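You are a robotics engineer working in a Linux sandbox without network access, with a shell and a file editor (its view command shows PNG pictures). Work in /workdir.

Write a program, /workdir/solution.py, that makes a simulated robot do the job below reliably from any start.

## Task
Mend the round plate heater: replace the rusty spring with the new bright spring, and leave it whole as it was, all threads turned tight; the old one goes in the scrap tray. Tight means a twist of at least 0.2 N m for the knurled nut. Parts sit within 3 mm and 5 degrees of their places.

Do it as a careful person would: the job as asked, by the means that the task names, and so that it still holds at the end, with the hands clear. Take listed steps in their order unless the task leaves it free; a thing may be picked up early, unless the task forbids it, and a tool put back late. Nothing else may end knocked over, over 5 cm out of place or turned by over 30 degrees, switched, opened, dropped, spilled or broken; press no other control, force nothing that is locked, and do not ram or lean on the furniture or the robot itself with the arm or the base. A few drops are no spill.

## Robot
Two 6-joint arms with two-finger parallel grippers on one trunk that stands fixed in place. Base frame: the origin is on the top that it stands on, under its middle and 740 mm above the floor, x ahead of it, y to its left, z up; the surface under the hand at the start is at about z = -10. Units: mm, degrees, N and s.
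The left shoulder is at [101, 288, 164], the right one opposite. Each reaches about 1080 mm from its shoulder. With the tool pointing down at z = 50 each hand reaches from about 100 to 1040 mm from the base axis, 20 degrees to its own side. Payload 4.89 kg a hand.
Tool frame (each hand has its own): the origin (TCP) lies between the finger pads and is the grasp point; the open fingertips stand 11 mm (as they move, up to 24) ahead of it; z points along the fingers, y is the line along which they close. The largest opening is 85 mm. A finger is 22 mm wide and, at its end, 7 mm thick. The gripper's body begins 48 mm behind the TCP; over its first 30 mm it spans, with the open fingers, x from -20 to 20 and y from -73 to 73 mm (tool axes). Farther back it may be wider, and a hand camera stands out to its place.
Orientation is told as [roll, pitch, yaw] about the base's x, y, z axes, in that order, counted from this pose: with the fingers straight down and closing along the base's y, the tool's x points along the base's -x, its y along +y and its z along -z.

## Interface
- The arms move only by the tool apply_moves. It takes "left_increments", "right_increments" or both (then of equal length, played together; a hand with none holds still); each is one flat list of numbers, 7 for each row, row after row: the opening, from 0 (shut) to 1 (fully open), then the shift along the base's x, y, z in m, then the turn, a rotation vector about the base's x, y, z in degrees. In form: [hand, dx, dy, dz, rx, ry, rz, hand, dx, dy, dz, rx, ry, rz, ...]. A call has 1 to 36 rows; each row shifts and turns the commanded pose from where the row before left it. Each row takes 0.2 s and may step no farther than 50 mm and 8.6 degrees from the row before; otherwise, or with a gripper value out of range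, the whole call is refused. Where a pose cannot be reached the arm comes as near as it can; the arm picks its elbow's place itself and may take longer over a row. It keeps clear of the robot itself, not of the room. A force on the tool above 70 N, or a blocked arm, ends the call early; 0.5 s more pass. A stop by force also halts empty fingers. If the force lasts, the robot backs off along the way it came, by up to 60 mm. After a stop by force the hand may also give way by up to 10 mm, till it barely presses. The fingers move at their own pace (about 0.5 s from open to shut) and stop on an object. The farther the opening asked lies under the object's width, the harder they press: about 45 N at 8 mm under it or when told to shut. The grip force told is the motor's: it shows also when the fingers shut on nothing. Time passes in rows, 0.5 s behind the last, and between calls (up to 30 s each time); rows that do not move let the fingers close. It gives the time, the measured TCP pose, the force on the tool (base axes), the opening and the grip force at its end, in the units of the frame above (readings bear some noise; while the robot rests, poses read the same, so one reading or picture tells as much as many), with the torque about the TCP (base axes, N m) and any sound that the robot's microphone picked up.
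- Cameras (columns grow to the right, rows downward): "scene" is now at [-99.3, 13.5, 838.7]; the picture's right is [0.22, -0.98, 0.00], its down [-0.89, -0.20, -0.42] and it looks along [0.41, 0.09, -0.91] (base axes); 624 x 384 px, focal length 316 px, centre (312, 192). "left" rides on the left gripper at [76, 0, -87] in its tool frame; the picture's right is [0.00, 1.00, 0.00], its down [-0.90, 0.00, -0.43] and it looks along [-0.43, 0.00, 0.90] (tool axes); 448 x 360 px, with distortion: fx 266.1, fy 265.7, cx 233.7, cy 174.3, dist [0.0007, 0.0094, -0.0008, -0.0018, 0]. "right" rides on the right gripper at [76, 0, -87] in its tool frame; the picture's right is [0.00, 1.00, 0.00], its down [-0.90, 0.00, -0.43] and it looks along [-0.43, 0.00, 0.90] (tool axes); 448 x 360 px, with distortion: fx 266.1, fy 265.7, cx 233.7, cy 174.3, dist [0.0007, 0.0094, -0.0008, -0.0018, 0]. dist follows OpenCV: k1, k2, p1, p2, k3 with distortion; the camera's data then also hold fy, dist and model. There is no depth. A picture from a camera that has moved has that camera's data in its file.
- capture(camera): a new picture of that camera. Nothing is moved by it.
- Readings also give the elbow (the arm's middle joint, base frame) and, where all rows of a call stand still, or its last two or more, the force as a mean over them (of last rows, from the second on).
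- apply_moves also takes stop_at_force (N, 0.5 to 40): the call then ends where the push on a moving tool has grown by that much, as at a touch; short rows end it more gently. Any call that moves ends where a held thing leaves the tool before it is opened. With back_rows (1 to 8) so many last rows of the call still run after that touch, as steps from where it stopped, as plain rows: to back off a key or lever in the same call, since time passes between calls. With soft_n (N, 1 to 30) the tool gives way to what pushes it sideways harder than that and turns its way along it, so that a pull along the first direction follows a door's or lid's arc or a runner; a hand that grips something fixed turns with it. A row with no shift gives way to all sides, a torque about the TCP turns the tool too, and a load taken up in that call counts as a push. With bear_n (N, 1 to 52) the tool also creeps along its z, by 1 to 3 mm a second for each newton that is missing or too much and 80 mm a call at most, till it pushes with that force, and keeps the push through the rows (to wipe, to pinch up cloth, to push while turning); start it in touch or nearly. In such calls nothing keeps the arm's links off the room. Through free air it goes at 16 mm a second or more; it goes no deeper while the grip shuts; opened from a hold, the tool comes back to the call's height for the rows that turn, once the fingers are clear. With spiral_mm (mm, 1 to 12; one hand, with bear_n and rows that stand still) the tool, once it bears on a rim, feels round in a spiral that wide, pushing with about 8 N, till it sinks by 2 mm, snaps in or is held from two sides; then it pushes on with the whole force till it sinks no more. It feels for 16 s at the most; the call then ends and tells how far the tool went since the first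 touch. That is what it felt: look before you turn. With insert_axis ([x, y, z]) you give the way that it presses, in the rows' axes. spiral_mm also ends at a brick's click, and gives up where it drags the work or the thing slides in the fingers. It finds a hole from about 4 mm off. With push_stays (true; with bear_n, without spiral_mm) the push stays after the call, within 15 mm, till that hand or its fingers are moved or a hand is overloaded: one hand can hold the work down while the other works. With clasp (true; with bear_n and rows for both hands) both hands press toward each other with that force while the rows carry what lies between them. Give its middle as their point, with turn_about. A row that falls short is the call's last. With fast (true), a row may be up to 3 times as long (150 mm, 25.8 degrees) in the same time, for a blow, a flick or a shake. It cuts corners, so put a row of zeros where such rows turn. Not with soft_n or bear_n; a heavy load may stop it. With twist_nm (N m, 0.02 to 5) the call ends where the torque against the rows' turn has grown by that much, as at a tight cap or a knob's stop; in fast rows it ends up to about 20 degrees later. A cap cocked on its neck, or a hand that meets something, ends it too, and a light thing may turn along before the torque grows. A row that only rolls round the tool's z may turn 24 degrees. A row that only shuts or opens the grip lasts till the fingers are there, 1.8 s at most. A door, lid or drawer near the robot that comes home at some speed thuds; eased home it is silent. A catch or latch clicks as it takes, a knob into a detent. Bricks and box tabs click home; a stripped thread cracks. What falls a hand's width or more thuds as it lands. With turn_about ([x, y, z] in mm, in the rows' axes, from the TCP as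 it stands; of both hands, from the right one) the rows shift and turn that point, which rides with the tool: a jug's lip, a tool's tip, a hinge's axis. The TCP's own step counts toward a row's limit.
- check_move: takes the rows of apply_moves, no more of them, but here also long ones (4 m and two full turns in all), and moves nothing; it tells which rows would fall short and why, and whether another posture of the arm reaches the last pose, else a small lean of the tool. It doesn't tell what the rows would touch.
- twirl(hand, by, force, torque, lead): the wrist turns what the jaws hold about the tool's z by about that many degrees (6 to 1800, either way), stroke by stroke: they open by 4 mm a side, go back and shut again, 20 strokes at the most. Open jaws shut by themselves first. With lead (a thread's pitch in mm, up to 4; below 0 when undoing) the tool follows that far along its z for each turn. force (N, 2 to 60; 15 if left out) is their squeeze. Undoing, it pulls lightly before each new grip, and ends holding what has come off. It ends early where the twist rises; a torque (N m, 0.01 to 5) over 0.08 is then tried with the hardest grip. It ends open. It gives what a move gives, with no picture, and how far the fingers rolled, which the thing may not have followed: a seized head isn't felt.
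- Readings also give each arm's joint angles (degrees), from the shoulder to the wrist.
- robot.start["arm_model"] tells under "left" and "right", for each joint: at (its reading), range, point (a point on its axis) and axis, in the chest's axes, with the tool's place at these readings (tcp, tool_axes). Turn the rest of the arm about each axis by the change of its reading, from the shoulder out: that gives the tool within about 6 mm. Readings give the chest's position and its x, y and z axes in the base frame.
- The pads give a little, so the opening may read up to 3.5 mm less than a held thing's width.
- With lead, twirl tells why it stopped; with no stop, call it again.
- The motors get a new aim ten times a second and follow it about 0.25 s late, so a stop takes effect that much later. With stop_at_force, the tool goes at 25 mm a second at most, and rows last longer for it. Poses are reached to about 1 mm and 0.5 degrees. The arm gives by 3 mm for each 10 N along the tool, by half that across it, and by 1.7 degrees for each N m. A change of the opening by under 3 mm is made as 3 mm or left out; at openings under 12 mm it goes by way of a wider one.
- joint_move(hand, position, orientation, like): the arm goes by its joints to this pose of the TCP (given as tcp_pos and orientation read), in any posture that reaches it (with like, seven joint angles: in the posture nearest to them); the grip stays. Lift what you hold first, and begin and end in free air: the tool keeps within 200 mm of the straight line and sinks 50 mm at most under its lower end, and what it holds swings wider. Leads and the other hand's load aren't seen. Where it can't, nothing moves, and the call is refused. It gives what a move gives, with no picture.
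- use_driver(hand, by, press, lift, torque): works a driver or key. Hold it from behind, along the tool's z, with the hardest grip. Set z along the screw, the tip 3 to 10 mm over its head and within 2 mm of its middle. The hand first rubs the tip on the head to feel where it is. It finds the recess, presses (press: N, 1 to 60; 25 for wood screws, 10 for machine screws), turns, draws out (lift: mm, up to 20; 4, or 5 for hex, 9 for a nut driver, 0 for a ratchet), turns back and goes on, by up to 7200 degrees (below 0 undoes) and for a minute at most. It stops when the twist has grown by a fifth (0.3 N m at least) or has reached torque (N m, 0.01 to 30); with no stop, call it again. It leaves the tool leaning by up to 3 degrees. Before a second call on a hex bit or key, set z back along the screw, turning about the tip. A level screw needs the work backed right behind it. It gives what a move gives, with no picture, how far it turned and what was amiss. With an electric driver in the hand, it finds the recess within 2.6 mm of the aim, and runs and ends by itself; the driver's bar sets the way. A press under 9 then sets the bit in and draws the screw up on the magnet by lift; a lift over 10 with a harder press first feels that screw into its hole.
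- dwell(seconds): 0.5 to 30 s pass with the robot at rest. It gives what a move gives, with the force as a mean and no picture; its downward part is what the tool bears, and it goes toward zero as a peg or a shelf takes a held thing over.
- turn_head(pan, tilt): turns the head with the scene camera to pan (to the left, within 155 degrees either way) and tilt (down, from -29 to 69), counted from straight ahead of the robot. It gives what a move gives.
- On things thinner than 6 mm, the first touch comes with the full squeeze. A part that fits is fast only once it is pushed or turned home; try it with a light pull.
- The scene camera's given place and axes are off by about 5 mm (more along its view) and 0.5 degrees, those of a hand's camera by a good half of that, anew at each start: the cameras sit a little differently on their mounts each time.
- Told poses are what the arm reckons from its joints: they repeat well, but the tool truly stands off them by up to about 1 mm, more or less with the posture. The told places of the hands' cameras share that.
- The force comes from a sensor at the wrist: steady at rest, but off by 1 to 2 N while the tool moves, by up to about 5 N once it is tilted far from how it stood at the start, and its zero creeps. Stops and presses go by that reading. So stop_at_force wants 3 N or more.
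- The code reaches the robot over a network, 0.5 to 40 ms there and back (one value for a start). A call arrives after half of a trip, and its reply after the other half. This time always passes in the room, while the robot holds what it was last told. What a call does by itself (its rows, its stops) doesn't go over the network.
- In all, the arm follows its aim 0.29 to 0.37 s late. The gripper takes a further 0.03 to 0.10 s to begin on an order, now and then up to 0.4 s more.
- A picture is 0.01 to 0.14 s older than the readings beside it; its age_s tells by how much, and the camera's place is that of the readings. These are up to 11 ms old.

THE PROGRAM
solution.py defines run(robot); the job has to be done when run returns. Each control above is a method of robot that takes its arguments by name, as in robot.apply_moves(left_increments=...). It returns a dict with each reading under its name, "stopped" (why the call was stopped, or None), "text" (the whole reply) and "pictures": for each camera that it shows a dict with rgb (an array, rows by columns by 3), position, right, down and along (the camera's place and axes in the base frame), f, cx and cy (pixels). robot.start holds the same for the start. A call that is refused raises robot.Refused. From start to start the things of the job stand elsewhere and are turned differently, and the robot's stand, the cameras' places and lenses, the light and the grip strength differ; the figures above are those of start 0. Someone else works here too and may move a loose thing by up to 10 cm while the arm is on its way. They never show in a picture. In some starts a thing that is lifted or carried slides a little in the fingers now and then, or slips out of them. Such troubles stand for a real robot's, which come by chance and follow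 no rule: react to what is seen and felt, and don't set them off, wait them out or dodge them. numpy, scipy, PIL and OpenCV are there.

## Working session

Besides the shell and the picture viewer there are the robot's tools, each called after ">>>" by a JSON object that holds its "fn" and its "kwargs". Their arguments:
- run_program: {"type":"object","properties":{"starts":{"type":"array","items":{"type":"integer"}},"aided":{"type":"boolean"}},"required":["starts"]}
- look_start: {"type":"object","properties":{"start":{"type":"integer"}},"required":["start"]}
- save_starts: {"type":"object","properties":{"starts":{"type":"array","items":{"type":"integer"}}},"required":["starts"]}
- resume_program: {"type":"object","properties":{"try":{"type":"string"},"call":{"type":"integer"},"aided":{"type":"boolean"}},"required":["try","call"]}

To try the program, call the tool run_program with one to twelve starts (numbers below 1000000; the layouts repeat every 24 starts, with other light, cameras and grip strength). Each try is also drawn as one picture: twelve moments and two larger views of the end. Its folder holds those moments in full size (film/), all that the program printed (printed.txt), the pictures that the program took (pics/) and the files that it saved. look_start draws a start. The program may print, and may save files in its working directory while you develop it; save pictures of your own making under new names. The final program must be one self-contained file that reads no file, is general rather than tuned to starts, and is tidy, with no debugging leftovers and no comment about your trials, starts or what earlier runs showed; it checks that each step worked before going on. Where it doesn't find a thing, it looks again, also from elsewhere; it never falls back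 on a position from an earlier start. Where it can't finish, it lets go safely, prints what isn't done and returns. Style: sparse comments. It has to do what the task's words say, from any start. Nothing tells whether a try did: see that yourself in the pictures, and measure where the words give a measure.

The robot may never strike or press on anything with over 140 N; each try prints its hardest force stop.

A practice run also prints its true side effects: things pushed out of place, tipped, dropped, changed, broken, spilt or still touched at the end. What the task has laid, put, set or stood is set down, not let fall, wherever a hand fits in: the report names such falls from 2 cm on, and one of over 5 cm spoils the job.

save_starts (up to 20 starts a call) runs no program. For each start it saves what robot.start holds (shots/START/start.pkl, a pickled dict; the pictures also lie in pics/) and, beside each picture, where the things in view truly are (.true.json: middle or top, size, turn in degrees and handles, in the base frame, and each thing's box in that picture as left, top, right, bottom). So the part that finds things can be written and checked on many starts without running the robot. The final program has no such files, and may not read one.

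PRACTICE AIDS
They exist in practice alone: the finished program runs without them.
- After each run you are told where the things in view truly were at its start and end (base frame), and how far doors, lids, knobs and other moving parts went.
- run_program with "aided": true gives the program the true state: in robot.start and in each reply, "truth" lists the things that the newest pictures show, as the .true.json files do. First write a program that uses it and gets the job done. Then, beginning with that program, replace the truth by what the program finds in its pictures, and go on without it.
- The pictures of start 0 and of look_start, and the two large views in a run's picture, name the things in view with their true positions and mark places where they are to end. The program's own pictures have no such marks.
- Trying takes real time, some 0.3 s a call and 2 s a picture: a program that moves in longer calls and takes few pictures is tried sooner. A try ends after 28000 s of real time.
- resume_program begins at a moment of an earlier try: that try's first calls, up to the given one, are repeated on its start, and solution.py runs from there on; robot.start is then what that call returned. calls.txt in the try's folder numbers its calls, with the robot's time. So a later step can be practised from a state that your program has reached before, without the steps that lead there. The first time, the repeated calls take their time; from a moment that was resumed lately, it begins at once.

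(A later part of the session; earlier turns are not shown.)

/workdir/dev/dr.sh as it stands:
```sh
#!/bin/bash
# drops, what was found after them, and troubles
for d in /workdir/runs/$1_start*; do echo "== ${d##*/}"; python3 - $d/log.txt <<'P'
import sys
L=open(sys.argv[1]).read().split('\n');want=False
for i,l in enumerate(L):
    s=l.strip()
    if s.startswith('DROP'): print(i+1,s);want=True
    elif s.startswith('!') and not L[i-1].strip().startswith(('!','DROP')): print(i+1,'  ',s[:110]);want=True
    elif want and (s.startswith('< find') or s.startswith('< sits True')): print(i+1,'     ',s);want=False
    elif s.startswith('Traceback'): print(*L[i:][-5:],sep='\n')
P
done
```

```bash
cd /workdir; dev/dr.sh 062; ls runs/062_start8028; wc runs/062_start8028/log.txt runs/062_start8028/refused.txt; tail -30 runs/062_start8028/printed.txt
```

```text
== 062_start8001
355 DROP new spring (236.9 167.4 155.4|-48.5) (302.9 80.5 154.9|-48.3) call 294 view 33
367       < find  (210.3 167.6 14.7|12.0 L90.0) true [210.0, 164.0, 15.0] -75.0/90
524 DROP knurled nut (303.2 76.5 155.4|-48.4) (281.2 101.3 155.6|-48.6) call 383 view 46
554       < find  (450.3 52.4 18.4|42.0 L90.0) true [451.0, 53.0, 18.0] 134.0/90
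== 062_start8006
231 DROP bracket (300.9 46.5 158.4|24.9) (345.5 164.7 158.3|25.1) call 159 view 19
253       < find  (300.2 47.4 89.1|-155.2 L1.1) true [289.0, 41.0, 87.0] -65.0/0
358 DROP new spring (273.7 59.0 158.4|24.9) (314.8 53.1 158.4|25.0) call 232 view 31
371       < find  (237.9 65.1 52.4|0.0) true [238.0, 66.0, 52.0] -94.0/0
683 DROP knurled nut (309.7 74.9 158.4|24.6) (305.0 98.9 158.0|24.3) call 430 view 52
703       < find  (375.9 112.3 16.4|0.0) true [376.0, 113.0, 16.0] -56.0/0
== 062_start8010
151 DROP knurled nut (386.3 -65.4 149.8|119.1) (397.6 -119.5 150.0|105.9) call 111 view 17
163       < find  (381.1 -38.7 80.5|0.0) true [381.0, -39.0, 80.0] 74.0/0
346    ! lift Trouble('the new spring is not in the fingers')
360       < find  (271.7 145.6 15.8|0.0) true [271.0, 145.0, 16.0] -7.0/0
488 DROP knurled nut (328.9 -2.6 149.8|10.8) (295.5 -8.6 150.0|10.5) call 303 view 42
508       < find  (428.0 49.3 7.8|0.0) true [429.0, 48.0, 8.0] -129.0/180
751 DROP knurled nut (344.0 43.7 149.8|10.1) (362.4 3.1 149.6|9.6 L0.5) call 482 view 60
783       < find  (363.3 263.5 12.8|174.0 L90.0) true [362.0, 261.0, 12.0] 79.0/90
== 062_start8013
151 DROP knurled nut (396.1 -30.4 154.7|127.4) (428.8 -104.1 154.1|107.4) call 111 view 17
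163       < find  (396.3 -30.4 84.9|0.0) true [396.0, -30.0, 85.0] 59.0/0
232 DROP knurled nut (445.7 45.0 154.7|137.1) (466.8 132.5 154.2|137.0) call 166 view 20
245       < find  (445.7 44.9 85.2|0.0) true [446.0, 45.0, 85.0] 71.0/0
297 DROP bracket (375.8 -11.5 154.7|-32.1) (305.8 -109.4 154.2|-31.8) call 205 view 23
317       < find  (398.1 21.4 86.1|148.0 L1.4) true [388.0, 28.0, 84.0] -122.0/0
530 DROP knurled nut (382.6 31.2 154.7|-32.2) (354.7 50.3 154.6|-32.4) call 372 view 46
542       < sits True (353.9 49.6 78.7|147.9) true [466.0, 133.0, 13.0] 75.0/0
551    ! screw_on Trouble('the nut is not between the fingers')
568       < find  (479.2 -66.7 12.7|0.0) true [479.0, -66.0, 13.0] 19.0/180
624    ! find Trouble('the knurled nut was not found')
681    ! find Trouble('the knurled nut was not found')
741    ! find Trouble('the knurled nut was not found')
750    ! lift Trouble('the knurled nut is not in the fingers')
759    ! lift Trouble('the knurled nut is not in the fingers')
768    ! lift Trouble('the knurled nut is not in the fingers')
777    ! lift Trouble('the knurled nut is not in the fingers')
779    ! take Trouble('the knurled nut was not found')
826    ! find Trouble('the knurled nut was not found')
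856       < find  (352.6 -119.8 17.7|30.0 L90.0) true [355.0, -119.0, 17.0] -61.0/90
== 062_start8028
73 DROP new spring (192.4 -25.2 150.8|-168.9 L9.7) (207.4 -24.8 151.2|-155.0 L30.5) call 66 view 15
85       < find  (219.4 -185.8 0.8|82.1) true [220.0, -186.0, 5.0] -98.0/None
160 DROP knurled nut (355.0 -36.0 150.8|124.1) (307.5 -90.3 150.9|104.0) call 131 view 22
175       < find  (354.7 -35.6 81.7|0.0) true [355.0, -36.0, 81.0] 118.0/0
244 DROP knurled nut (447.3 -77.2 150.8|118.4) (450.0 -109.8 150.7|111.7 L0.4) call 186 view 25
284    ! find Trouble('the knurled nut was not found')
296    ! lift Trouble('the knurled nut is not in the fingers')
305    ! lift Trouble('the knurled nut is not in the fingers')
332       < find  (425.2 -154.0 13.8|-180.0 L90.0) true [423.0, -154.0, 13.0] 84.0/90
358    ! check_heater Trouble('the heater is out of reach')
365    ! check_heater Trouble('the heater is out of reach')
372    ! check_heater Trouble('the heater is out of reach')
379    ! check_heater Trouble('the heater is out of reach')
386    ! check_heater Trouble('the heater is out of reach')
== 062_start8061
230 DROP bracket (302.6 79.4 150.4|-32.9) (279.5 46.6 150.3|-33.1 L0.4) call 159 view 19
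246       < find  (317.5 124.1 12.1|-7.5 L32.4) true [294.0, 115.0, 33.0] -98.0/32
248    ! lift Trouble('the fingers cannot get round the bracket')
263       < find  (306.2 111.5 37.5|48.3 L31.5) true [294.0, 115.0, 33.0] -98.0/32
403 DROP new spring (384.1 169.8 150.4|-32.9) (328.4 205.8 150.1|-32.8) call 313 view 36
419       < find  (384.5 169.7 44.4|0.0) true [385.0, 170.0, 44.0] -179.0/0
530    ! lift Trouble('the knurled nut is not in the fingers')
547       < find  (404.2 338.4 8.4|0.0) true [404.0, 338.0, 8.0] 73.0/0
calls.txt
film
film.png
log.txt
pics
printed.txt
refused.txt
solution.py
v001.pkl
v002.pkl
v003.pkl
v004.pkl
v005.pkl
v006.pkl
v007.pkl
v008.pkl
v009.pkl
v010.pkl
v011.pkl
v012.pkl
v013.pkl
v014.pkl
v015.pkl
v016.pkl
v017.pkl
v018.pkl
v019.pkl
v020.pkl
v021.pkl
v022.pkl
v023.pkl
v024.pkl
v025.pkl
v026.pkl
v027.pkl
v028.pkl
v029.pkl
v030.pkl
v031.pkl
v032.pkl
v033.pkl
v034.pkl
v035.pkl
v036.pkl
v037.pkl
v038.pkl
v039.pkl
v040.pkl
v041.pkl
v042.pkl
v043.pkl
v044.pkl
v045.pkl
v046.pkl
v047.pkl
v048.pkl
v049.pkl
v050.pkl
v051.pkl
v052.pkl
   390   4208  28941 runs/062_start8028/log.txt
  1020  42854 209516 runs/062_start8028/refused.txt
  1410  47062 238457 total
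Stopped because the heater is out of reach. Not done: take off nut 3; take off the bracket; pick out the rusty spring; put the rusty spring in the scrap tray; put on the new spring; put back the bracket; screw nut 1 tight; screw nut 2 tight; screw nut 3 tight.
real 854 s, 1322 calls, 52 pictures, 1020 refusals
```

```bash
cd /workdir; cat dev/src/c_arm.py; cat dev/wrap.py; cat dev/x4.py
```

```text
# The arm; a hand's axes are those of the base while it points down at yaw 0, with its camera towards -x

OPEN, ALOFT = 85, 390
WRIST, WRIST_LINK, SHOULDER_OFFSET, ROLL_LIMIT = 242, 100, 133, 167
POST_LINE = (-380, -290, -190, -130), (-30, 60, 60, 120)


class Arm:
    """Moves one hand through steps, each of them a pose or an opening."""

    def __init__(self, robot, side):
        self.robot, self.side, self.reply = robot, side, robot.start
        self.foot = np.add(robot.start["arm_model"][side]["point"][0], robot.start["chest position"])
        self.sign = np.sign(self.foot[1])
        self.rest = Pose(at(self.foot + (340, 60 * self.sign, 0), ALOFT))
        self.aim, self.opening = self.pose, min(OPEN, self.width)
        self.mount = None  # how the camera stands off its told pose

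    def reading(self, name):
        return np.array(self.reply[f"{self.side}_{name}"], float)

    @property
    def pose(self):
        axes = Rotation.from_euler("xyz", self.reading("orientation"), degrees=True).as_matrix()
        return Pose(self.reading("tcp_pos"), axes)

    @property
    def width(self):
        return float(self.reading("gripper_width"))

    def bearing(self, pose):
        """Heading of the arm's plane, from which the wrist rolls equally far either way."""
        wrist = pose(WRIST * UP)
        aside = np.degrees(np.arcsin(min(1.0, SHOULDER_OFFSET / apart(wrist, self.foot))))
        return wrap(heading(wrist - self.foot) + self.sign * aside)

    def roll(self, pose):
        return wrap(pose.yaw - self.bearing(pose))

    def angles(self, pose):
        roll, pitch, yaw = Rotation.from_matrix(pose.axes).as_euler("xyz", degrees=True)
        return np.array([roll, pitch, self.bearing(pose) + wrap(yaw - self.bearing(pose))])

    def beyond_post(self, points):
        """How far points lie beyond the line at which the scene camera's post stops the upright hand."""
        x, y = points[..., 0], self.sign * points[..., 1]
        return (x < 0) * np.maximum(0, np.interp(x, *POST_LINE) - y)

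    def hull(self, pose, opening):
        """Points on the outside of the fingers, the gripper, its camera and the wrist."""
        slices = [(-FINGERTIP, PAD, 8), (0, PAD, 12), (14, 14, 20), (27, 19, 33), (48, 20, 48), (78, 20, 48)]
        points = [(x, side * (opening / 2 + y), z) for z, half, thickness in slices
                  for x, y, side in product((-half, 0, half), np.linspace(0, thickness, 4), (-1, 1))]
        link = np.cross(pose.axes[:, 2], yawed(self.bearing(pose))[:, 1])
        balls = [(pose((-76, 0, 92)), 28), (pose(105 * UP), 46), (pose(160 * UP), 58), (pose(WRIST * UP), 65),
                 (pose(WRIST * UP) + WRIST_LINK * link / np.linalg.norm(link), 70)]
        bowl = np.vstack([compass(16) * np.cos(dip) - UP * np.sin(dip) for dip in np.radians([0, 40, 65, 90])])
        return np.vstack([pose(points)] + [centre + radius * bowl for centre, radius in balls])

    def rows(self, steps, pace=45, swing=8.4):
        """Yields the rows for some steps, each with the aim that it leaves."""
        aim, opening = self.aim, self.opening
        for step in steps:
            if not isinstance(step, Pose):
                opening, step = step, aim
            origin, angles = aim.pos, self.angles(aim)
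            way, turns = step.pos - origin, self.angles(step) - angles
            only_rolls = max(aim.lean, step.lean) < 0.3 and np.linalg.norm(way) < 1.5
            needed = max(np.linalg.norm(way) / pace, np.linalg.norm(turns) / max(swing, 23.9 * only_rolls))
            for share in np.linspace(0, 1, int(needed) + 2)[1:]:
                shift = np.round(origin + share * way - aim.pos, 1)
                axes = Rotation.from_euler("xyz", angles + share * turns, degrees=True).as_matrix()
                spin = Rotation.from_matrix(axes @ aim.axes.T).as_rotvec(degrees=True)
                aim = Pose(aim.pos + shift, axes)
                yield np.r_[opening / OPEN, shift / 1000, spin], aim

    def increments(self, rows):
        return {f"{self.side}_increments": np.concatenate([row for row, _ in rows]).tolist()}

    def reaches(self, *steps):
        try:
            reply = self.robot.check_move(**self.increments(self.rows(steps, pace=100, swing=30)))
        except self.robot.Refused:
            return False
        return "fall short" not in reply["text"]

    def move(self, *steps, pace=45, **options):
        """Gives the reason if the move was stopped."""
        rows = list(self.rows(steps, pace))
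        for first in range(0, len(rows), 36):
            batch = rows[first:first + 36]
            self.reply = self.robot.apply_moves(**self.increments(batch), **options)
            self.opening, self.aim = OPEN * batch[-1][0][0], batch[-1][1]
            if self.reply["stopped"]:
                break
        stopped, pose = self.reply["stopped"], self.pose
        if "bear_n" in options or (stopped and "twist_nm" in options):
            self.aim = pose
        elif stopped or np.linalg.norm(self.reading("wrist_force")) < 2.5:
            askew = np.linalg.norm(pose.axes - self.aim.axes) > 0.02
            self.aim = Pose(np.where(abs(pose.pos - self.aim.pos) > 0.9, pose.pos, self.aim.pos),
                            pose.axes if askew else self.aim.axes)
        return stopped

    def stand_back(self):
        aloft = Pose(at(self.aim.pos, ALOFT), self.aim.axes)
        self.move(aloft if self.reaches(aloft) else self.aim, self.rest)
        if apart(self.pose.pos, self.rest.pos) > 50:
            raise Trouble(f"the {self.side} arm cannot stand back")

    def turn_round(self):
        """Takes the hand behind the robot, between the arm's foot and the post, to rest there from now on."""
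        self.stand_back()
        arc = [Pose(at(self.foot, ALOFT), yawed(-way * self.sign)) * Pose((300, 0, 0)) for way in (45, 90, 135, 170)]
        self.rest = arc[-1]
        self.move(*arc)


# ---- development logging (not part of the final program)
import pickle as _pk, time as _tm, traceback as _tb
np.set_printoptions(suppress=True, precision=1, linewidth=250)
_LOG = open('log.txt', 'w'); _D = [0]; _N = [0]; _M = [None]; _TRUTH = [[]]; _C = [0]
def _P(*a): print(' ' * _D[0] + ' '.join(map(str, a)), file=_LOG, flush=True)
def _f(x):
    if isinstance(x, Pose):
        return '(%.1f %.1f %.1f|%.1f%s)' % (*x.pos, x.yaw, ' L%.1f' % x.lean if x.lean > .35 else '')
    if isinstance(x, Thing): return x.name
    if isinstance(x, View): return 'v%s' % x.n
    if isinstance(x, (float, np.floating)): return '%.2f' % x
    if isinstance(x, np.ndarray): return '[' + ' '.join('%.1f' % v for v in x.ravel()[:3]) + ']'
    if isinstance(x, (list, tuple)): return '[' + ','.join(_f(v) for v in x[:4]) + ']'
    if isinstance(x, (int, str, bool, np.bool_)) or x is None: return str(x)
    return getattr(x, '__name__', '.')
def _trace(cls, name):
    old = getattr(cls, name)
    def new(self, *a, **k):
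        _M[0] = self
        _P('>', name, *map(_f, a)); _D[0] += 1
        try: r = old(self, *a, **k)
        except Exception as e:
            _D[0] -= 1; _P('!', name, repr(e)); raise
        _D[0] -= 1
        extra = ''
        if a and isinstance(a[0], Thing) and a[0].pose:
            t = a[0]; extra = _f(t.pose)
            key = {'heat': 'round', 'knur': 'knurl', 'brac': 'spring b', 'new ': 'bright', 'rust': 'rusty', 'scra': 'scrap'}.get(t.name[:4], 'x')
            near = sorted((x for x in _TRUTH[0] if x['name'].startswith(key)), key=lambda x: apart(x.get('centre', x.get('top')), t.pose.pos))
            if near and name in ('find', 'sits', 'check_grip'): extra += ' true %s %s/%s' % (near[0].get('centre', near[0].get('top')), near[0]['yaw'], near[0].get('tilt'))
            if name in ('check_grip', 'lift'): extra += ' grip ' + _f(t.grip)
        if name == 'measure_heater': extra = 'mount %s %s heater %s board %s bias %s' % (self.arm.mount.pos, Rotation.from_matrix(self.arm.mount.axes).as_rotvec(degrees=True), _f(self.heater.pose), _f(self.board), _f(self.bias))
        _P('<', name, _f(r) if r is not None else '', extra)
        return r
    setattr(cls, name, new)
for _n in 'survey scan_room feel_height calibrate find check_heater sits lift park set_down take check_grip unscrew snug take_off pick_rusty scrap put_on screw_on lay_out lower strays carry_heater plan_room measure_heater pass_to'.split():
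    if hasattr(Mender, _n): _trace(Mender, _n)
def _wrapf(name):
    old = globals()[name]
    def new(*a, **k):
        r = old(*a, **k)
        if r and (name == 'fit' or a[3] < 30): _P('.', name, _f(a[0]), 'coils' if isinstance(a[1], Coils) else '', _f(r))
        return r
    globals()[name] = new
_wrapf('fit'); _wrapf('sightings')
_vi = View.__init__
def _vinit(self, *a, **k): _vi(self, *a, **k); self.n = _N[0]
View.__init__ = _vinit
_am = Arm.move
def _amove(self, *steps, **k):
    r = _am(self, *steps, **k)
    _P('m#%d%s t%.0f' % (_C[0], 'R' * (self.side == 'right'), self.reply['time_s']), *map(_f, steps[-2:]), ''.join('%s=%s ' % (n[:4], v) for n, v in k.items()) + '->', _f(self.pose), 'F', _f(self.reading('wrist_force')), 'T%.2f,%.2f,%.2f w%.1f' % (*self.reading('ft_torque'), self.width), (r or '').replace('stopped in ', '').replace('(left hand): ', '').replace('the force on the tool changed by as much as was asked', 'TOUCH').split('; the comm')[0][:90])
    return r
Arm.move = _amove
class _Robot:
    def __init__(s, r): s.r = r; s.checks = 0
    def __getattr__(s, n):
        v = getattr(s.r, n)
        if n in ('start', 'Refused'): return v
        def call(**k):
            r = v(**k); _C[0] += 1
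            if n == 'check_move' and 'fall short' in r['text']:
                s.checks += 1; print(_C[0], r['text'][:400].replace('\n', ' '), file=open('refused.txt', 'a'))
            if n == 'capture':
                _N[0] += 1; _TRUTH[0] = r.get('truth', []); m = _M[0]
                pp = lambda p: p and (p.pos, p.axes)
                _pk.dump(dict(pictures=r['pictures'], truth=_TRUTH[0], mount=pp(m.arm.mount), bias=pp(m.bias), hand=pp(m.arm.pose), board=pp(m.board), heater=pp(m.heater.pose), tray=pp(m.tray.pose),
                              parts=[pp(p.pose) for p in m.parts], load=m.load and m.parts.index(m.load), grip=m.load and pp(m.load.grip)), open('v%03d.pkl' % _N[0], 'wb'))
            return r
        return call
_run = run
def run(robot):
    t0 = _tm.time(); r = _Robot(robot)
    try: (globals().get('_experiment') or _run)(r)
    except Exception: _P(_tb.format_exc()); print(_tb.format_exc()[-150:])
    print('real %.0f s, %d calls, %d pictures, %d refusals' % (_tm.time() - t0, _C[0], _N[0], r.checks))
# test of the recovery: lets parts fall from the moving hand
_rng = [None]; _drops = [0]; _am2 = Arm.move
def _dropmove(self, *steps, **k):
    m = _M[0]
    if _rng[0] is None: _rng[0] = np.random.default_rng(int(np.asarray(self.robot.start['pictures']['scene']['rgb']).sum()))
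    g = _rng[0]
    if m and m.load and m.arm is self and not k and self.opening < 1 and _drops[0] < 4 and m.failures < 1:
        rows = list(self.rows(steps))
        if 3 <= len(rows) <= 30 and g.random() < (0.3 if m.load in m.nuts else 0.25):
            i = int(g.integers(0, len(rows) - 1)); _drops[0] += 1
            rows = (rows + [(np.zeros(7), rows[-1][1]) for _ in range(4)])[:i + 4]
            for row, _ in rows[i:i + 3]: row[0] = (self.width + 5) / OPEN
            self.reply = self.robot.apply_moves(**self.increments(rows)); self.aim = self.pose; _am(self, 0)
            _P('DROP', m.load.name, _f(rows[i][1]), _f(self.pose), 'call', _C[0], 'view', _N[0])
            return 'the held thing left the tool'
    return _am2(self, *steps, **k)
Arm.move = _dropmove
```

```bash
cd /workdir; cat dev/src/d_bench.py
```

```text
# Finding things and moving among them

CRUISE, SURVEY = 150, 220
GAPS = 32, 62  # how far behind the board the fingers may go down: usually, and for a part that lies there
BOARD_GRID = lattice(*BOARD_HALF, 2)


class Bench:
    """Knows where the things are and takes the working hand among them."""

    def __init__(self, robot):
        self.robot = robot
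        self.main, self.spare = Arm(robot, "left"), Arm(robot, "right")
        self.arm = self.main
        self.heater, self.tray = Heater(), Tray()
        self.nuts = [Nut("knurled nut", Pose(at(stud, NUT_TOP - Nut.half))) for stud in STUDS]
        self.bracket = Bracket("bracket", Pose((KNOB_TOP - Bracket.half) * UP))
        self.springs = [Spring("spring", Pose(at(stud, PLATE + Spring.half))) for stud in STUDS]
        self.new = Spring("new spring")
        self.parts = [*self.nuts, self.bracket, *self.springs, self.new]
        self.scene = self.board = self.bias = self.load = self.old = None
        self.green = np.zeros(BOARD_GRID.shape[:2], bool)
        self.gap = GAPS[0]
        self.failures = 0

    @property
    def floor(self):
        return self.board.pos[2]

    @property
    def behind(self):
        """Whether the work stands behind the robot, where the scene camera's post parts the arms."""
        return self.board.pos[0] < 0

    @property
    def cruise(self):
        """The height at which the hand and its load pass over everything."""
        return self.floor + (SURVEY if self.load is self.bracket and self.load.pose.lean > 5 else CRUISE)

    def others(self, thing):
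        return [part for part in self.parts if part.pose and part not in (thing, self.load)]

    def ground(self, points, margin=0.0):
        """Height of the board, the table or the leaflet that slopes up behind the board."""
        on_board = self.board.inverse()(points)[:, :2]
        beside = np.any(abs(on_board) > BOARD_HALF + margin / 2, axis=1)
        behind = on_board[:, 0] + margin - BOARD_HALF[0]
        return self.floor + np.where(behind > self.gap, np.minimum(2 * behind - 30, 280), TABLE * beside)

    def relief(self, points, margin=0.0, skip=None):
        """Height of whatever stands under the points, or within the margin of them."""
        heights = self.ground(points, margin)
        if self.tray.pose and skip is not self.tray:
            outside = np.max(abs(self.tray.pose.inverse()(points)[:, :2]) - TRAY_HALF, axis=1)
            tray = self.tray.pose.pos[2] + np.where(outside > -5 - margin, TRAY_RIM, TRAY_FLOOR)
            heights = np.where(outside < margin, tray, heights)
        for thing in [self.heater] * (skip is not self.heater) + self.others(skip):
            for top, radius in thing.bumps():
                heights = np.where(apart(points, top) < radius + margin, np.maximum(heights, top[2]), heights)
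        return heights

    def support(self, point, thing):
        foot = point + 8 * compass(9)
        return np.median(self.relief(foot, skip=thing) if isinstance(thing, Part) else self.ground(foot))

    def room(self, vacated=False):
        """For each point of the board's grid, the radius within which the board is bare or being vacated."""
        level = self.relief(self.board(BOARD_GRID).reshape(-1, 3)) < self.floor + 1
        bare = self.green & level.reshape(self.green.shape) | vacated
        return 2 * ndimage.distance_transform_edt(np.pad(bare, 1))[1:-1, 1:-1]

    def clear(self, pose, opening, skip=None):
        hull = self.arm.hull(pose, opening)
        return np.all(hull[:, 2] > self.relief(hull, 3.0, skip))

    def route(self, goal, opening=OPEN, skip=None):
        """Poses that lead over the work to straight above the goal, or None if the hand cannot get to the goal."""
        if abs(self.arm.roll(goal)) > ROLL_LIMIT + 1 or not self.clear(goal, opening, skip):
            return None
        start, end = (pose.raised(max(0.0, self.cruise - pose.pos[2])) for pose in (self.arm.aim, goal))
        free = self.arm.rest.pos if self.behind else self.heater.pose.pos
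        hub = [Pose(at(free, self.floor + SURVEY), yawed(pose.yaw)) for pose in (start, end)]
        margin = 0.02 * at(goal.pos - free, 0)
        way_back = [Pose(pose.pos + margin, pose.axes) for pose in (goal, end)]
        for steps in ([start, end], [start, *hub, end]):
            flight = [pose for _, pose in self.arm.rows(steps, 100, 30) if pose.pos[2] > self.floor + CRUISE - 1]
            if all(self.clear(pose, OPEN) for pose in flight) and self.arm.reaches(*steps, goal, *way_back):
                return steps
        return None

    def move(self, *steps, **options):
        """Moves the hand, and notices a collision or a lost load. Tells whether the move was stopped."""
        stopped = self.arm.move(*steps, **options)
        if self.load:
            part = self.load
            part.pose = self.arm.pose * part.grip
            least = max(self.arm.opening + 1, 1.4 * min(part.half, part.radius))
            if self.arm.width < least or "left the tool" in (stopped or ""):
                self.load, part.pose = None, Pose(at(part.pose.pos, self.floor), yawed(part.pose.yaw))
                raise Trouble(f"the {part.name} is not in the fingers")
        if stopped and set(options) <= {"pace"}:
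            raise Trouble(f"the arm was {stopped}")
        return bool(stopped)

    def arm_for(self, point):
        barred = self.behind and self.main.beyond_post(point) > self.spare.beyond_post(point) + 40
        return self.spare if barred else self.main

    def use(self, arm):
        """Goes on with the given arm if the hand is empty; only one arm at a time is over the work."""
        if arm is not self.arm and not self.load:
            self.arm.stand_back()
            self.arm = arm

    def approach(self, goals, opening=OPEN, skip=None):
        """Goes above the first of the goals that can be reached and gives it, or None."""
        for goal in goals:
            steps = self.route(goal, opening, skip)
            if steps:
                self.move(*steps, *([] if self.load else [opening]))
                return goal
        return None

    def lower(self, goal, beyond=0.0):
        """Sinks to the goal, or beyond it, till something is touched. Gives the height left above the goal."""
        for _ in range(3):
            height = self.arm.pose.pos[2]
            if not self.move(goal.raised(8), pace=5, stop_at_force=4):
                self.move(goal.raised(-beyond), pace=2, stop_at_force=4)
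                break
            if self.arm.pose.pos[2] > height - 2:
                break
        return self.arm.pose.pos[2] - goal.pos[2]

    def rise(self):
        self.move(self.arm.aim.raised(max(0.0, self.cruise - self.arm.aim.pos[2])), pace=25)

    def yaws(self, first=None):
        """All hand yaws, beginning with the usual one; after a failure they begin elsewhere."""
        first = self.heater.pose.yaw + 180 - 50 * self.failures if first is None else first
        return [first + offset for offset in sorted(range(-160, 181, 20), key=abs)]

    def picture(self, camera):
        return self.robot.capture(camera=camera)["pictures"][camera]

    def look(self, point, aheads, height=CRUISE, yaw=None):
        """A view from above a point, with the hand ahead of it by one of the given lengths; None if out of reach."""
        beyond = self.arm.beyond_post(point)
        lean = beyond and np.degrees(np.arctan2(beyond + 30, height + WRIST))
        over = Pose(at(point, self.floor), turn([-self.arm.sign * lean, 0, 0])) * Pose(height * UP)
        goals = (over * Pose(ahead * yawed(yaw)[:, 0], yawed(yaw)) for ahead, yaw in product(aheads, self.yaws(yaw)))
        if not self.approach(goals):
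            return None
        view = View(self.picture(self.arm.side), self.arm.mount)
        self.green |= view.greens(self.board(BOARD_GRID))
        return view

    def sight(self, view, thing, point, reach, rigour=1.0):
        """Poses in which a thing may be showing round a point, best first. A part may be perched on the heater."""
        found = [(score - thing.least, pose) for score, pose in thing.tumbled(view)
                 if apart(pose.pos, point) < reach and 0 < pose.pos[2] - self.floor < 120]
        areas = [(point, reach, -3)]
        if isinstance(thing, Part) and thing.pose:
            areas += [(self.heater.pose.pos, thing.room + 30, level) for level in (PLATE, 48, 68)]
        rivals = [other for other in self.others(thing) if type(thing) in (Spring, type(other))]
        for (middle, radius, level), (outline, least, rest, pitch) in product(areas, thing.postures()):
            top, centre = outline.points[0, 2] * UP, at(middle, self.floor + level + rest)
            for score, pose in sightings(view, outline, centre, radius, rigour * least, thing.spacing):
                support = self.support(pose.pos, thing)
                if abs(support - self.floor - level) < 12:
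                    pose.pos = view.slide(pose.pos + top, support + rest + top[2]) - top
                elif pitch or level < 0:
                    continue
                pose = apart(pose.pos, point) < reach and thing.confirm(view, Pose(pose.pos, yawed(pose.yaw, pitch)))
                if pose and all(apart(view.slide(rival.top, pose.pos[2] + top[2]), pose.pos) > 18 for rival in rivals):
                    found.append((score - least, pose))
        return [pose for _, pose in sorted(found, key=lambda sighting: -sighting[0])]

    def measure(self, views, thing, pose):
        """Fits the pose of an upright thing; one that is about level on its support is taken to stand on it."""
        pose, share = fit(views, thing.outlines, pose, thing.slack, (4 * thing.spacing, 3, 2))
        rest = self.support(pose.pos, thing) + thing.half
        if abs(pose.pos[2] - rest) < 5.5 and pose.lean < 2.5:
            slack = np.multiply(thing.slack, (1, 1, 0, 0, 0, 1))
            pose, _ = fit(views[-1:], thing.outlines, Pose(at(pose.pos, rest), yawed(pose.yaw)), slack)
        return pose, share

    def find(self, thing):
        """Looks where a thing was last, then farther and farther off; what it sees it checks from straight above."""
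        def look(point, *how):
            self.use(self.main if thing is self.heater else self.arm_for(point))
            return self.look(point, *how)

        last = thing.pose.pos if thing.pose else self.heater.pose.pos / 2
        stations = self.board(lattice(160, 320, 160).reshape(-1, 3) - (90, 0, 0))
        stations = stations[apart(stations, last).argsort()]
        for point, height in [(last, CRUISE), *((station, SURVEY) for station in stations)]:
            wide = look(point, (0, -60, -120), height)
            for guess in self.sight(wide, thing, point, 180, 0.85)[:3] if wide else []:
                close = look(guess.pos, (50 if thing.spacing == 1 else 20, 0, -40))
                for pose in self.sight(close, thing, guess.pos, 20)[:1] if close else []:
                    share = 1.0
                    if pose.axes[2, 2] > 0.2:
                        pose, share = self.measure([wide, close], thing, pose)
                    if share > thing.least:
                        thing.pose = pose
                        return
        raise Trouble(f"the {thing.name} was not found")

    def overview(self):
        """Looks down on the heater, always from the same side; gives the view and the heater's pose as it shows."""
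        view = self.look(self.heater.pose.pos, (15, -20), yaw=self.heater.pose.yaw + 180)
        if not view:
            raise Trouble("the heater is out of reach")
        pose, share = fit([view], self.heater.outlines, self.heater.pose, self.heater.slack, (6, 3, 2))
        return view, pose if share > 0.45 else None

    def check_heater(self):
        """Brings the poses of the heater and of the parts on it up to date, and gives the view."""
        before = self.heater.pose
        view, shown = self.overview()
        if not shown:
            self.find(self.heater)
            view, shown = self.overview()
        self.heater_moved(before, shown * self.bias if shown else self.heater.pose)
        return view

    def heater_moved(self, before, after):
        self.heater.pose = after
        for part in self.others(self.heater):
            if apart(part.pose.pos, before.pos) < PLATE_RADIUS:
                part.pose = after * before.inverse() * part.pose

    def scan_room(self):
        """Finds the board, the heater and the tray roughly with the scene camera; the plainest sightings count."""
        board_score, scores = 0.25, {self.heater: 0.4, self.tray: 0.75}
        for head in (None, (45, 62), (-45, 62), (150, 68), (-150, 68), (0, 62)):
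            if head:
                self.robot.turn_head(pan=head[0], tilt=head[1])
            view = View(self.picture("scene"))
            for board_score, board in sightings(view, BOARD_EDGE, np.zeros(3), 600, board_score, 8)[:1]:
                board, _ = fit([view], [BOARD_EDGE], board, (15, 15, 0, 0, 0, 3))
                self.board = Pose(board.pos, yawed(board.yaw + 180 * (board.axes[:, 0] @ board.pos < 0)))
            for thing in scores if self.board else ():
                for score, pose in sightings(view, thing.outlines[0], self.board.pos, 420, scores[thing], 3)[::-1]:
                    if self.board.inverse()(pose.pos)[0] < BOARD_HALF[0] - 40:
                        scores[thing], thing.pose = score, pose
            if self.heater.pose and self.tray.pose and view.camera.axes[:, 2] @ self.board.pos > 0:
                return
        if not self.heater.pose:
            raise Trouble("the heater was not found")

    def strays(self, part):
        """Places where something unknown has turned up since the room was scanned, the plainest first."""
        self.arm.stand_back()
        view, grid = View(self.picture("scene")), lattice(*BOARD_HALF + 80, 2) + (-28, 0, 5)
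        shown, _ = fit([view], [BOARD_EDGE], self.board, (15, 15, 15, 0, 0, 3), (8, 4, 2))
        change = sample(np.log((view.rgb + 20) / (self.scene.rgb + 20)), view.project(shown(grid)))
        change = np.linalg.norm(change - np.median(change, axis=(0, 1)), axis=2)
        change = ndimage.gaussian_filter(np.minimum(change, 0.2), 8, mode="constant")
        peaks = (change > 0.11) & (change == ndimage.maximum_filter(change, 15)) & ~view.greens(shown(grid))
        points = self.board(grid[peaks])[np.argsort(-change[peaks])]
        return points[self.relief(points, 10, part) <= np.maximum(self.ground(points, 10), self.floor + 8)]

    def feel_height(self):
        """Sets the board's height by a touch on the bracket's knob."""
        touches = (Pose(self.heater.pose(KNOB_TOP * UP), yawed(yaw, pitch)) * Pose((-PAD * bool(pitch), 0, FINGERTIP))
                   for pitch, yaw in product((0, 20, 40), self.yaws()))
        knob = self.approach(touches, 0, self.bracket)
        rise = self.lower(knob.raised(10), beyond=28) + 10 if knob else np.inf
        if abs(rise) > 16:
            raise Trouble("the bracket's knob was not felt where it was seen")
        self.board, self.heater.pose = self.board.raised(rise), self.heater.pose.raised(rise)

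    def calibrate(self):
        """Measures the heater's pose, and how the hand camera sits on its mount, from the nuts seen all round."""
        heater = self.heater.pose
        views = [self.look(heater.pos + side * self.board.axes[:, 1], [0], SURVEY) for side in (-130, 130)]
        views += [self.look(heater.pos, [25], yaw=self.arm.bearing(heater) + roll) for roll in (135, 45, -45, -135)]
        views = [view for view in views if view]
        seen = [(view, fit([view], [NUT_FACES], pose.third_nearest(heater.yaw), (5, 5, 10, 0, 0, 5))[0])
                for view in views for _, pose in sightings(view, NUT_FACES, heater.pos, 25, 0.25, 1.5)[:1]]
        if len(seen) < 4:
            raise Trouble("the nuts were not seen")

        def misses(values):
            for view in views:
                view.camera = view.told * Pose(np.zeros(3)).nudged(values)
            return np.concatenate([edges.misses(moved(values)) * edges.weights for edges in found])

        def moved(values):
            return heater.nudged(np.r_[values[6:8], 0, 0, 0, values[8]])

        best = np.zeros(9)
        for reach in (3, 2, 2):
            found = [Edges(view, NUT_FACES, pose, reach) for view, pose in seen]
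            best = least_squares(lambda values: np.append(misses(values), values[:6] / (8, 8, 8, 1, 1, 1)), best,
                                 loss="cauchy", f_scale=reach / 4).x
            met = np.sum(abs(misses(best)) < 1)
            seen = [(view, moved(best)) for view, _ in seen]
        if met < 0.6 * len(seen) * len(NUT_FACES.points):
            raise Trouble("the pictures of the heater do not agree")
        self.arm.mount, self.heater.pose = Pose(np.zeros(3)).nudged(best), moved(best)
        self.board, _ = fit(views, [BOARD_EDGE], self.board, (15, 15, 0, 0, 0, 2), (16, 8, 3))
        self.green = np.any([view.greens(self.board(BOARD_GRID)) for view in views], axis=0)

    def measure_heater(self):
        self.find(self.heater)
        self.feel_height()
        self.calibrate()
        _, shown = self.overview()
        if not shown:
            raise Trouble("the heater's plate was not seen")
        self.bias = shown.inverse() * self.heater.pose
        for part in (*self.nuts, self.bracket, *self.springs):
            part.pose = self.heater.pose * part.seat

    def survey(self):
        """Clears the view and finds the work. Behind the robot, the arm on the work's side becomes the main one."""
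        self.spare.stand_back()
        self.spare.move(Pose(at(self.spare.foot + (170, 310 * self.spare.sign, 0), ALOFT)), stop_at_force=10)
        self.main.stand_back()
        self.scan_room()
        if self.behind:
            self.main.turn_round()
            self.spare.turn_round()
            if self.heater.pose.pos[1] + self.board.pos[1] < 0:
                self.arm, self.main, self.spare = self.spare, self.spare, self.main
        self.scene = View(self.picture("scene"))
        self.heater.pose = Pose(self.heater.pose.pos, yawed(self.board.yaw + 180))
```

```bash
cd /workdir; cat dev/src/e_job.py
```

```text
# The job

TRIES = 5
PLAY = 8  # between an open finger and the part
TIGHT = 0.4  # N m


class Mender(Bench):
    def __init__(self, robot):
        super().__init__(robot)
        self.steps = [
            ("find the heater", self.survey),
            ("measure it", self.measure_heater),
            ("find the scrap tray and the new spring", self.lay_out),
            ("make sure of room to work", self.plan_room),
            *((f"take off nut {number}", self.take_off, nut) for number, nut in enumerate(self.nuts, 1)),
            ("take off the bracket", self.take_off, self.bracket),
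            ("pick out the rusty spring", self.pick_rusty),
            ("put the rusty spring in the scrap tray", self.scrap),
            ("put on the new spring", self.put_on, self.new),
            ("put back the bracket", self.put_on, self.bracket),
            *((f"screw nut {number} tight", self.screw_on, nut) for number, nut in enumerate(self.nuts, 1)),
        ]

    def sits(self, part):
        """Whether a part is seen on its stud or studs."""
        if not part.seat or apart(part.pose.pos, self.heater.pose(part.seat.pos)) > 25:
            return False
        view = self.check_heater()
        seat = self.heater.pose * part.seat
        seen = sightings(view, part.outlines[0], seat.pos + 2 * UP, 5, 0.7 * part.least, part.spacing)
        pose = seen and part.confirm(view, seen[0][1])
        if pose and part is self.bracket:
            pose, _ = fit([view], part.outlines, pose, part.slack, (8, 3, 2))
        if not pose or pose.lean > 5 or pose.pos[2] > seat.pos[2] + 10:
            return False
        part.pose = seat
        return True

    def reach_round(self, part, play=PLAY):
        yaws = self.yaws(part.pose.yaw + 180 if part is self.bracket else None)
        ways = [(list(part.grips(part.pose, yaws)), part.radius), (list(part.end_grips()), part.half)]
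        for aside, (grips, half) in product((0, 4, -4), ways):
            goals = (Pose(aside * yawed(grip.yaw)[:, 0]) * grip for grip in grips)
            goal = self.approach(goals, 2 * (half + play - self.failures), part)
            if goal:
                break
        if not goal or self.lower(goal) > play - 5:
            raise Trouble(f"the fingers cannot get round the {part.name}")

    def lift(self, part, play=PLAY):
        self.reach_round(part, play)
        part.grip = self.arm.pose.inverse() * part.pose
        part.grip.pos[1] = 0
        if part in self.nuts and apart(self.heater.pose(STUDS), part.pose.pos).min() < 5:
            self.unscrew(part)
        self.load = part
        self.move(0)
        if self.move(self.arm.aim.raised(2 * part.half + 5), pace=5, stop_at_force=10):
            self.release()
            raise Trouble(f"the {part.name} is stuck")
        self.rise()

    def release(self):
        self.load = None
        if self.arm.width > self.arm.opening + 1:
            self.move(min(OPEN, self.arm.width + 12))
        self.rise()

    def set_down(self, part, spots):
        """Sets the held part on one of the spots: upright if the grip allows, otherwise so that it can be righted."""
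        opening = 2 * (part.radius + PLAY)
        held_by_ends = abs(part.grip.axes[1, 2]) > 0.9
        upright = 90 if held_by_ends else -heading(part.grip.axes[::-2, 2])
        tumbles = [tumble for tumble in part.tumbles if RIGHTING - 7 < wrap(upright + tumble) < RIGHTING + 97]

        def goals():
            for tumble, spot, yaw in product(tumbles, spots, self.yaws(self.arm.aim.yaw)):
                rest = abs(yawed(0, tumble)[2]) @ (part.foot, 0, part.half)
                pose = Pose(spot + rest * UP, yawed(yaw, wrap(upright + tumble)) @ part.grip.axes)
                if abs(tumble) != 90 or part is self.old or self.route(next(part.grips(pose, [yaw])), opening):
                    yield pose * part.grip.inverse()

        goal = self.approach(goals(), opening)
        if not goal:
            raise Trouble(f"there is no place for the {part.name}")
        if self.lower(goal, beyond=12) > 13:
            self.green &= apart(self.board(BOARD_GRID), part.pose.pos) > 15
            raise Trouble(f"something is in the way of the {part.name}")
        self.release()

    def park(self, part, taker=None):
        """Sets the held part on a bare stretch of the board nearby, where the taker's hand gets at it best."""
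        spots, room = self.board(BOARD_GRID)[::12, ::12].reshape(-1, 3), self.room()[::12, ::12].ravel()
        room[self.arm.beyond_post(spots) > 0] = 0
        costs = apart(spots, part.pose.pos) + apart(spots, self.heater.pose.pos) - room
        costs += 10 * (taker or self.main).beyond_post(spots) + 30 * np.maximum(0, part.room + 3 - room)
        if part is not self.bracket:  # which may need the roomiest stretch
            costs += 1000 * (apart(spots, spots[room.argmax()]) < Bracket.room + 20)
        order = costs.argsort()
        self.set_down(part, spots[order[room[order] > part.room - 14]][:25])

    def pass_to(self, taker, part):
        if taker is not self.arm:
            self.park(part, taker)
            self.use(taker)
            self.lift(part)

    def retrieve(self, part):
        """Finds a part; for a small one that is not made out, fetches what has turned up and looks at that."""
        with suppress(Trouble):
            return self.find(part)
        for point, tip in product([] if part is self.bracket else self.strays(part)[:4], (3, 11)):
            self.gap = np.clip(self.board.inverse()(point)[0] - BOARD_HALF[0] + 22, *GAPS)
            part.pose = Pose(at(point, self.support(point, part) + tip + part.bite - part.half))
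            with suppress(Trouble):
                self.use(self.arm_for(point))
                self.lift(part, 2 * PLAY)
                self.park(part)
                return self.find(part)
            self.free_hand()
        raise Trouble(f"the {part.name} was not found")

    def take(self, part):
        """Ends with a loose part hanging straight down from the fingers."""
        for _ in range(6):
            self.retrieve(part)
            self.lift(part)
            self.pass_to(self.main, part)
            if part.upright and part.grip.lean < 5:
                return
            self.park(part)
        raise Trouble(f"the {part.name} does not stay upright")

    def check_grip(self, part, view):
        """Corrects the grip for a part that has turned or slid down in the fingers a little."""
        expected = self.arm.pose * part.grip
        for _, pose in sightings(view, part.outlines[0], expected.pos, 8, 0.7 * part.least, part.spacing)[:1]:
            if part is self.bracket:
                pose, _ = fit([view], part.outlines, pose.third_nearest(expected.yaw), part.slack, (8, 4, 2.5, 2))
            else:
                pose, _ = fit([view], part.outlines, pose, (2, 2, 0, 0, 0, 0))
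                way, ray = self.arm.pose.axes[:, 0], pose(part.half * UP) - view.camera.pos
                pose.pos -= ray * ((pose.pos - expected.pos) @ way) / (ray @ way)
            if -4 < pose.pos[2] - expected.pos[2] < 3 and pose.lean < 2.5:
                part.grip = self.arm.pose.inverse() * pose
                return
        raise Trouble(f"the {part.name} has shifted in the fingers")

    def stroke(self, way, opening, **options):
        """Turns the nut between the fingers by the wrist's whole range; way 1 undoes it. Tells if it was stopped."""
        pos, bearing = self.arm.aim.pos, self.arm.bearing(self.arm.aim)
        lowest = self.floor + NUT_TOP - Nut.bite + FINGERTIP
        end = at(pos, max(lowest, pos[2] + way * THREAD_PITCH * ROLL_LIMIT / 180))
        self.move(2 * Nut.radius + 8, Pose(pos, yawed(self.arm.aim.yaw)), Pose(pos, yawed(bearing - way * ROLL_LIMIT)))
        stopped = self.move(opening, Pose(end, yawed(bearing + way * ROLL_LIMIT)), **options)
        if self.arm.width < 2 * Nut.radius - 3.5:
            raise Trouble("the nut is not between the fingers")
        return stopped

    def unscrew(self, nut):
        """Whole strokes while the nut is surely on its thread, then short ones till a light pull lifts it."""
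        while nut.strokes <= THREAD_TURNS:
            nut.strokes += 1
            self.stroke(1, 16)
        for _ in range(60):
            self.move(16)
            held = self.arm.aim
            if not self.move(held.raised(4), pace=1, stop_at_force=5):
                return
            self.move(held)
            if self.arm.roll(held) < ROLL_LIMIT - 20:
                self.move(held.nudged([0, 0, 0.1, 0, 0, 20]))
            else:
                self.move(2 * Nut.radius + 8, held.nudged([0, 0, -0.6, 0, 0, -300]))
        raise Trouble("a nut does not come off")

    def snug(self):
        """Turns the nut on in small steps with the hardest grip; tells whether it came to bear the twist."""
        pos, yaw = self.arm.aim.pos, self.arm.aim.yaw
        yaw += 60 * (self.arm.roll(self.arm.aim) < 0)
        self.move(2 * Nut.radius + 8, Pose(pos, yawed(yaw)), 0)
        twists = [0.0]
        for step in range(1, 31):
            self.move(Pose(pos, yawed(yaw - 2 * step)))
            twists.append(self.arm.reading("ft_torque")[2])
            if min(twists[-2:]) > 0.3 and twists[-1] > TIGHT:
                return True
        return False

    def take_off(self, part):
        if not self.sits(part):
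            self.retrieve(part)
        elif part in self.nuts:
            part.pose = part.pose.raised(min(part.strokes, THREAD_TURNS) * THREAD_PITCH)
        self.lift(part)
        self.park(part)

    def pick_rusty(self):
        view = self.check_heater()
        rustiness = [spring.rustiness(view, spring.pose) for spring in self.springs]
        if sum(value > 0.08 for value in rustiness) != 1:
            raise Trouble("the rusty spring was not made out")
        self.old = self.springs[np.argmax(rustiness)]
        self.old.name, self.old.rusty, self.new.seat = "rusty spring", True, self.old.seat

    def in_tray(self, part):
        local = self.tray.pose.inverse()(part.pose.pos)
        return np.all(abs(local[:2]) < TRAY_HALF - 8) and local[2] < TRAY_RIM + 10

    def scrap(self):
        if not self.sits(self.old):
            self.find(self.tray)
            self.retrieve(self.old)
            if self.in_tray(self.old):
                return
        self.lift(self.old)
        self.pass_to(self.arm_for(self.tray.pose.pos), self.old)
        self.find(self.tray)
        self.set_down(self.old, self.tray.pose([(x, 0, TRAY_FLOOR) for x in (0, 15, -15)]))
        self.find(self.tray)
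        with suppress(Trouble):  # if it shows nowhere, the tray's wall hides it
            self.find(self.old)
        if not self.in_tray(self.old):
            raise Trouble("the rusty spring is not in the scrap tray")

    def put_on(self, part):
        if self.sits(part):
            return
        self.take(part)
        self.check_grip(part, self.check_heater())
        seat = (self.heater.pose * part.seat).raised(THREAD_TURNS * THREAD_PITCH * (part in self.nuts))
        yaws = [seat.yaw - part.grip.yaw] if part is self.bracket else self.yaws(self.arm.aim.yaw)
        goals = (Pose(seat.pos - yawed(yaw) @ part.grip.pos, yawed(yaw)) for yaw in yaws)
        goal = self.approach(goals, self.arm.width + 12)
        if not goal:
            raise Trouble(f"the place of the {part.name} is out of reach")
        depth = self.floor + STUD_TIP - seat.pos[2] + part.half
        short = self.lower(goal.raised(depth), beyond=depth + 5) + depth
        if 3.5 < short < depth + 4:
            self.move(self.arm.aim, self.arm.aim, bear_n=6, spiral_mm=4)
            short = self.arm.pose.pos[2] - goal.pos[2]
        if not -4.5 < short < depth / 2:
            raise Trouble(f"the {part.name} does not go on")
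        self.release()
        if not self.sits(part):
            raise Trouble(f"the {part.name} is not in its place")

    def screw_on(self, nut):
        self.put_on(nut)
        nut.pose = nut.pose.raised(THREAD_TURNS * THREAD_PITCH)
        self.reach_round(nut)
        if not any(self.stroke(-1, 21, twist_nm=0.15) and self.snug() for _ in range(THREAD_TURNS + 5)):
            raise Trouble("a nut does not get tight")
        self.release()
        view = self.check_heater()
        nut.pose = self.heater.pose * nut.seat
        pose, _ = fit([view], nut.outlines, nut.pose, (0.3, 0.3, 8, 0, 0, 0))
        if pose.pos[2] > nut.pose.pos[2] + 3:
            raise Trouble("a nut has not run down to the bracket")

    def lay_out(self):
        """Makes sure of the tray and the new spring before anything is taken apart."""
        self.find(self.tray)
        for _ in range(4):
            self.find(self.new)
            if not self.new.lying:
                return
            self.lift(self.new)
            self.park(self.new)
        raise Trouble("the new spring does not stay upright")

    def carry_heater(self, place, handle):
        """Carries the whole heater by its knob, just clear of the board; handle is the hand's pose on it."""
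        self.check_heater()
        goal = self.approach([self.heater.pose * handle], 2 * (Bracket.radius + PLAY), self.bracket)
        if not goal or self.lower(goal) > 3:
            raise Trouble("the fingers cannot get round the heater's knob")
        self.move(0, goal.raised(8), pace=2)
        self.move((place * handle).raised(8), pace=5, stop_at_force=6)
        self.move(self.arm.aim.raised(goal.pos[2] - 4 - self.arm.aim.pos[2]), pace=1, stop_at_force=10)
        landed = self.arm.aim * handle.inverse()
        self.heater_moved(self.heater.pose, Pose(at(landed.pos, self.floor), yawed(landed.yaw)))
        self.release()
        self.check_heater()
        if apart(self.heater.pose.pos, place.pos) > 5:
            raise Trouble("the heater did not come along")

    def plan_room(self):
        """If the post keeps the hand from the nuts, plans to do the job at the nearest free place."""
        home = self.heater.pose
        if self.arm.beyond_post(home(STUDS)).max() < 10:
            return
        grid = self.board(BOARD_GRID)
        free = grid[self.room(vacated=apart(grid, home.pos) < Heater.room + 5) > Heater.room]
        spots = free[self.arm.beyond_post(free[:, None] + STUDS @ home.axes.T).max(axis=1) == 0]
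        spot = next((spot for spot in spots[apart(spots, home.pos).argsort()]
                     if all(apart(free, step).min() < 3 for step in np.linspace(home.pos, spot, 12))), None)
        grips = self.bracket.grips(self.bracket.pose, self.yaws())
        grip = self.approach(grips, 2 * (Bracket.radius + PLAY), self.bracket)
        if spot is None or not grip:
            raise Trouble("the heater cannot be brought within reach")
        place, handle = Pose(spot, home.axes), home.inverse() * grip
        self.steps[1:1] = [("bring the heater within reach", self.carry_heater, place, handle),
                           ("measure it there", self.measure_heater)]
        self.steps.append(("put the heater back where it stood", self.carry_heater, home, handle))

    def free_hand(self):
        if self.load:
            self.rise()
            self.park(self.load)
        elif self.board:
            self.release()

    def let_go(self):
        """The last resort: sets what is still held on whatever is below it."""
        if self.load:
            self.lower(Pose(at(self.arm.aim.pos, self.floor + TABLE), self.arm.aim.axes))
            self.release()

    def persist(self, step, *parts):
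        for self.failures in range(TRIES):
            try:
                if self.failures:
                    self.free_hand()
                self.use(self.main)
                return step(*parts)
            except (Trouble, self.robot.Refused) as trouble:
                reason = trouble
        raise Trouble(reason)


def run(robot):
    mender = Mender(robot)
    steps = mender.steps
    try:
        while steps:
            mender.persist(*steps[0][1:])
            steps.pop(0)
    except Exception as trouble:  # whatever went wrong, the hand still has to let go
        print(f"Stopped because {trouble}. Not done: {'; '.join(step[0] for step in steps)}.")
    for step in (mender.free_hand, mender.let_go, mender.arm.stand_back):
        with suppress(Trouble, robot.Refused):
            step()
```

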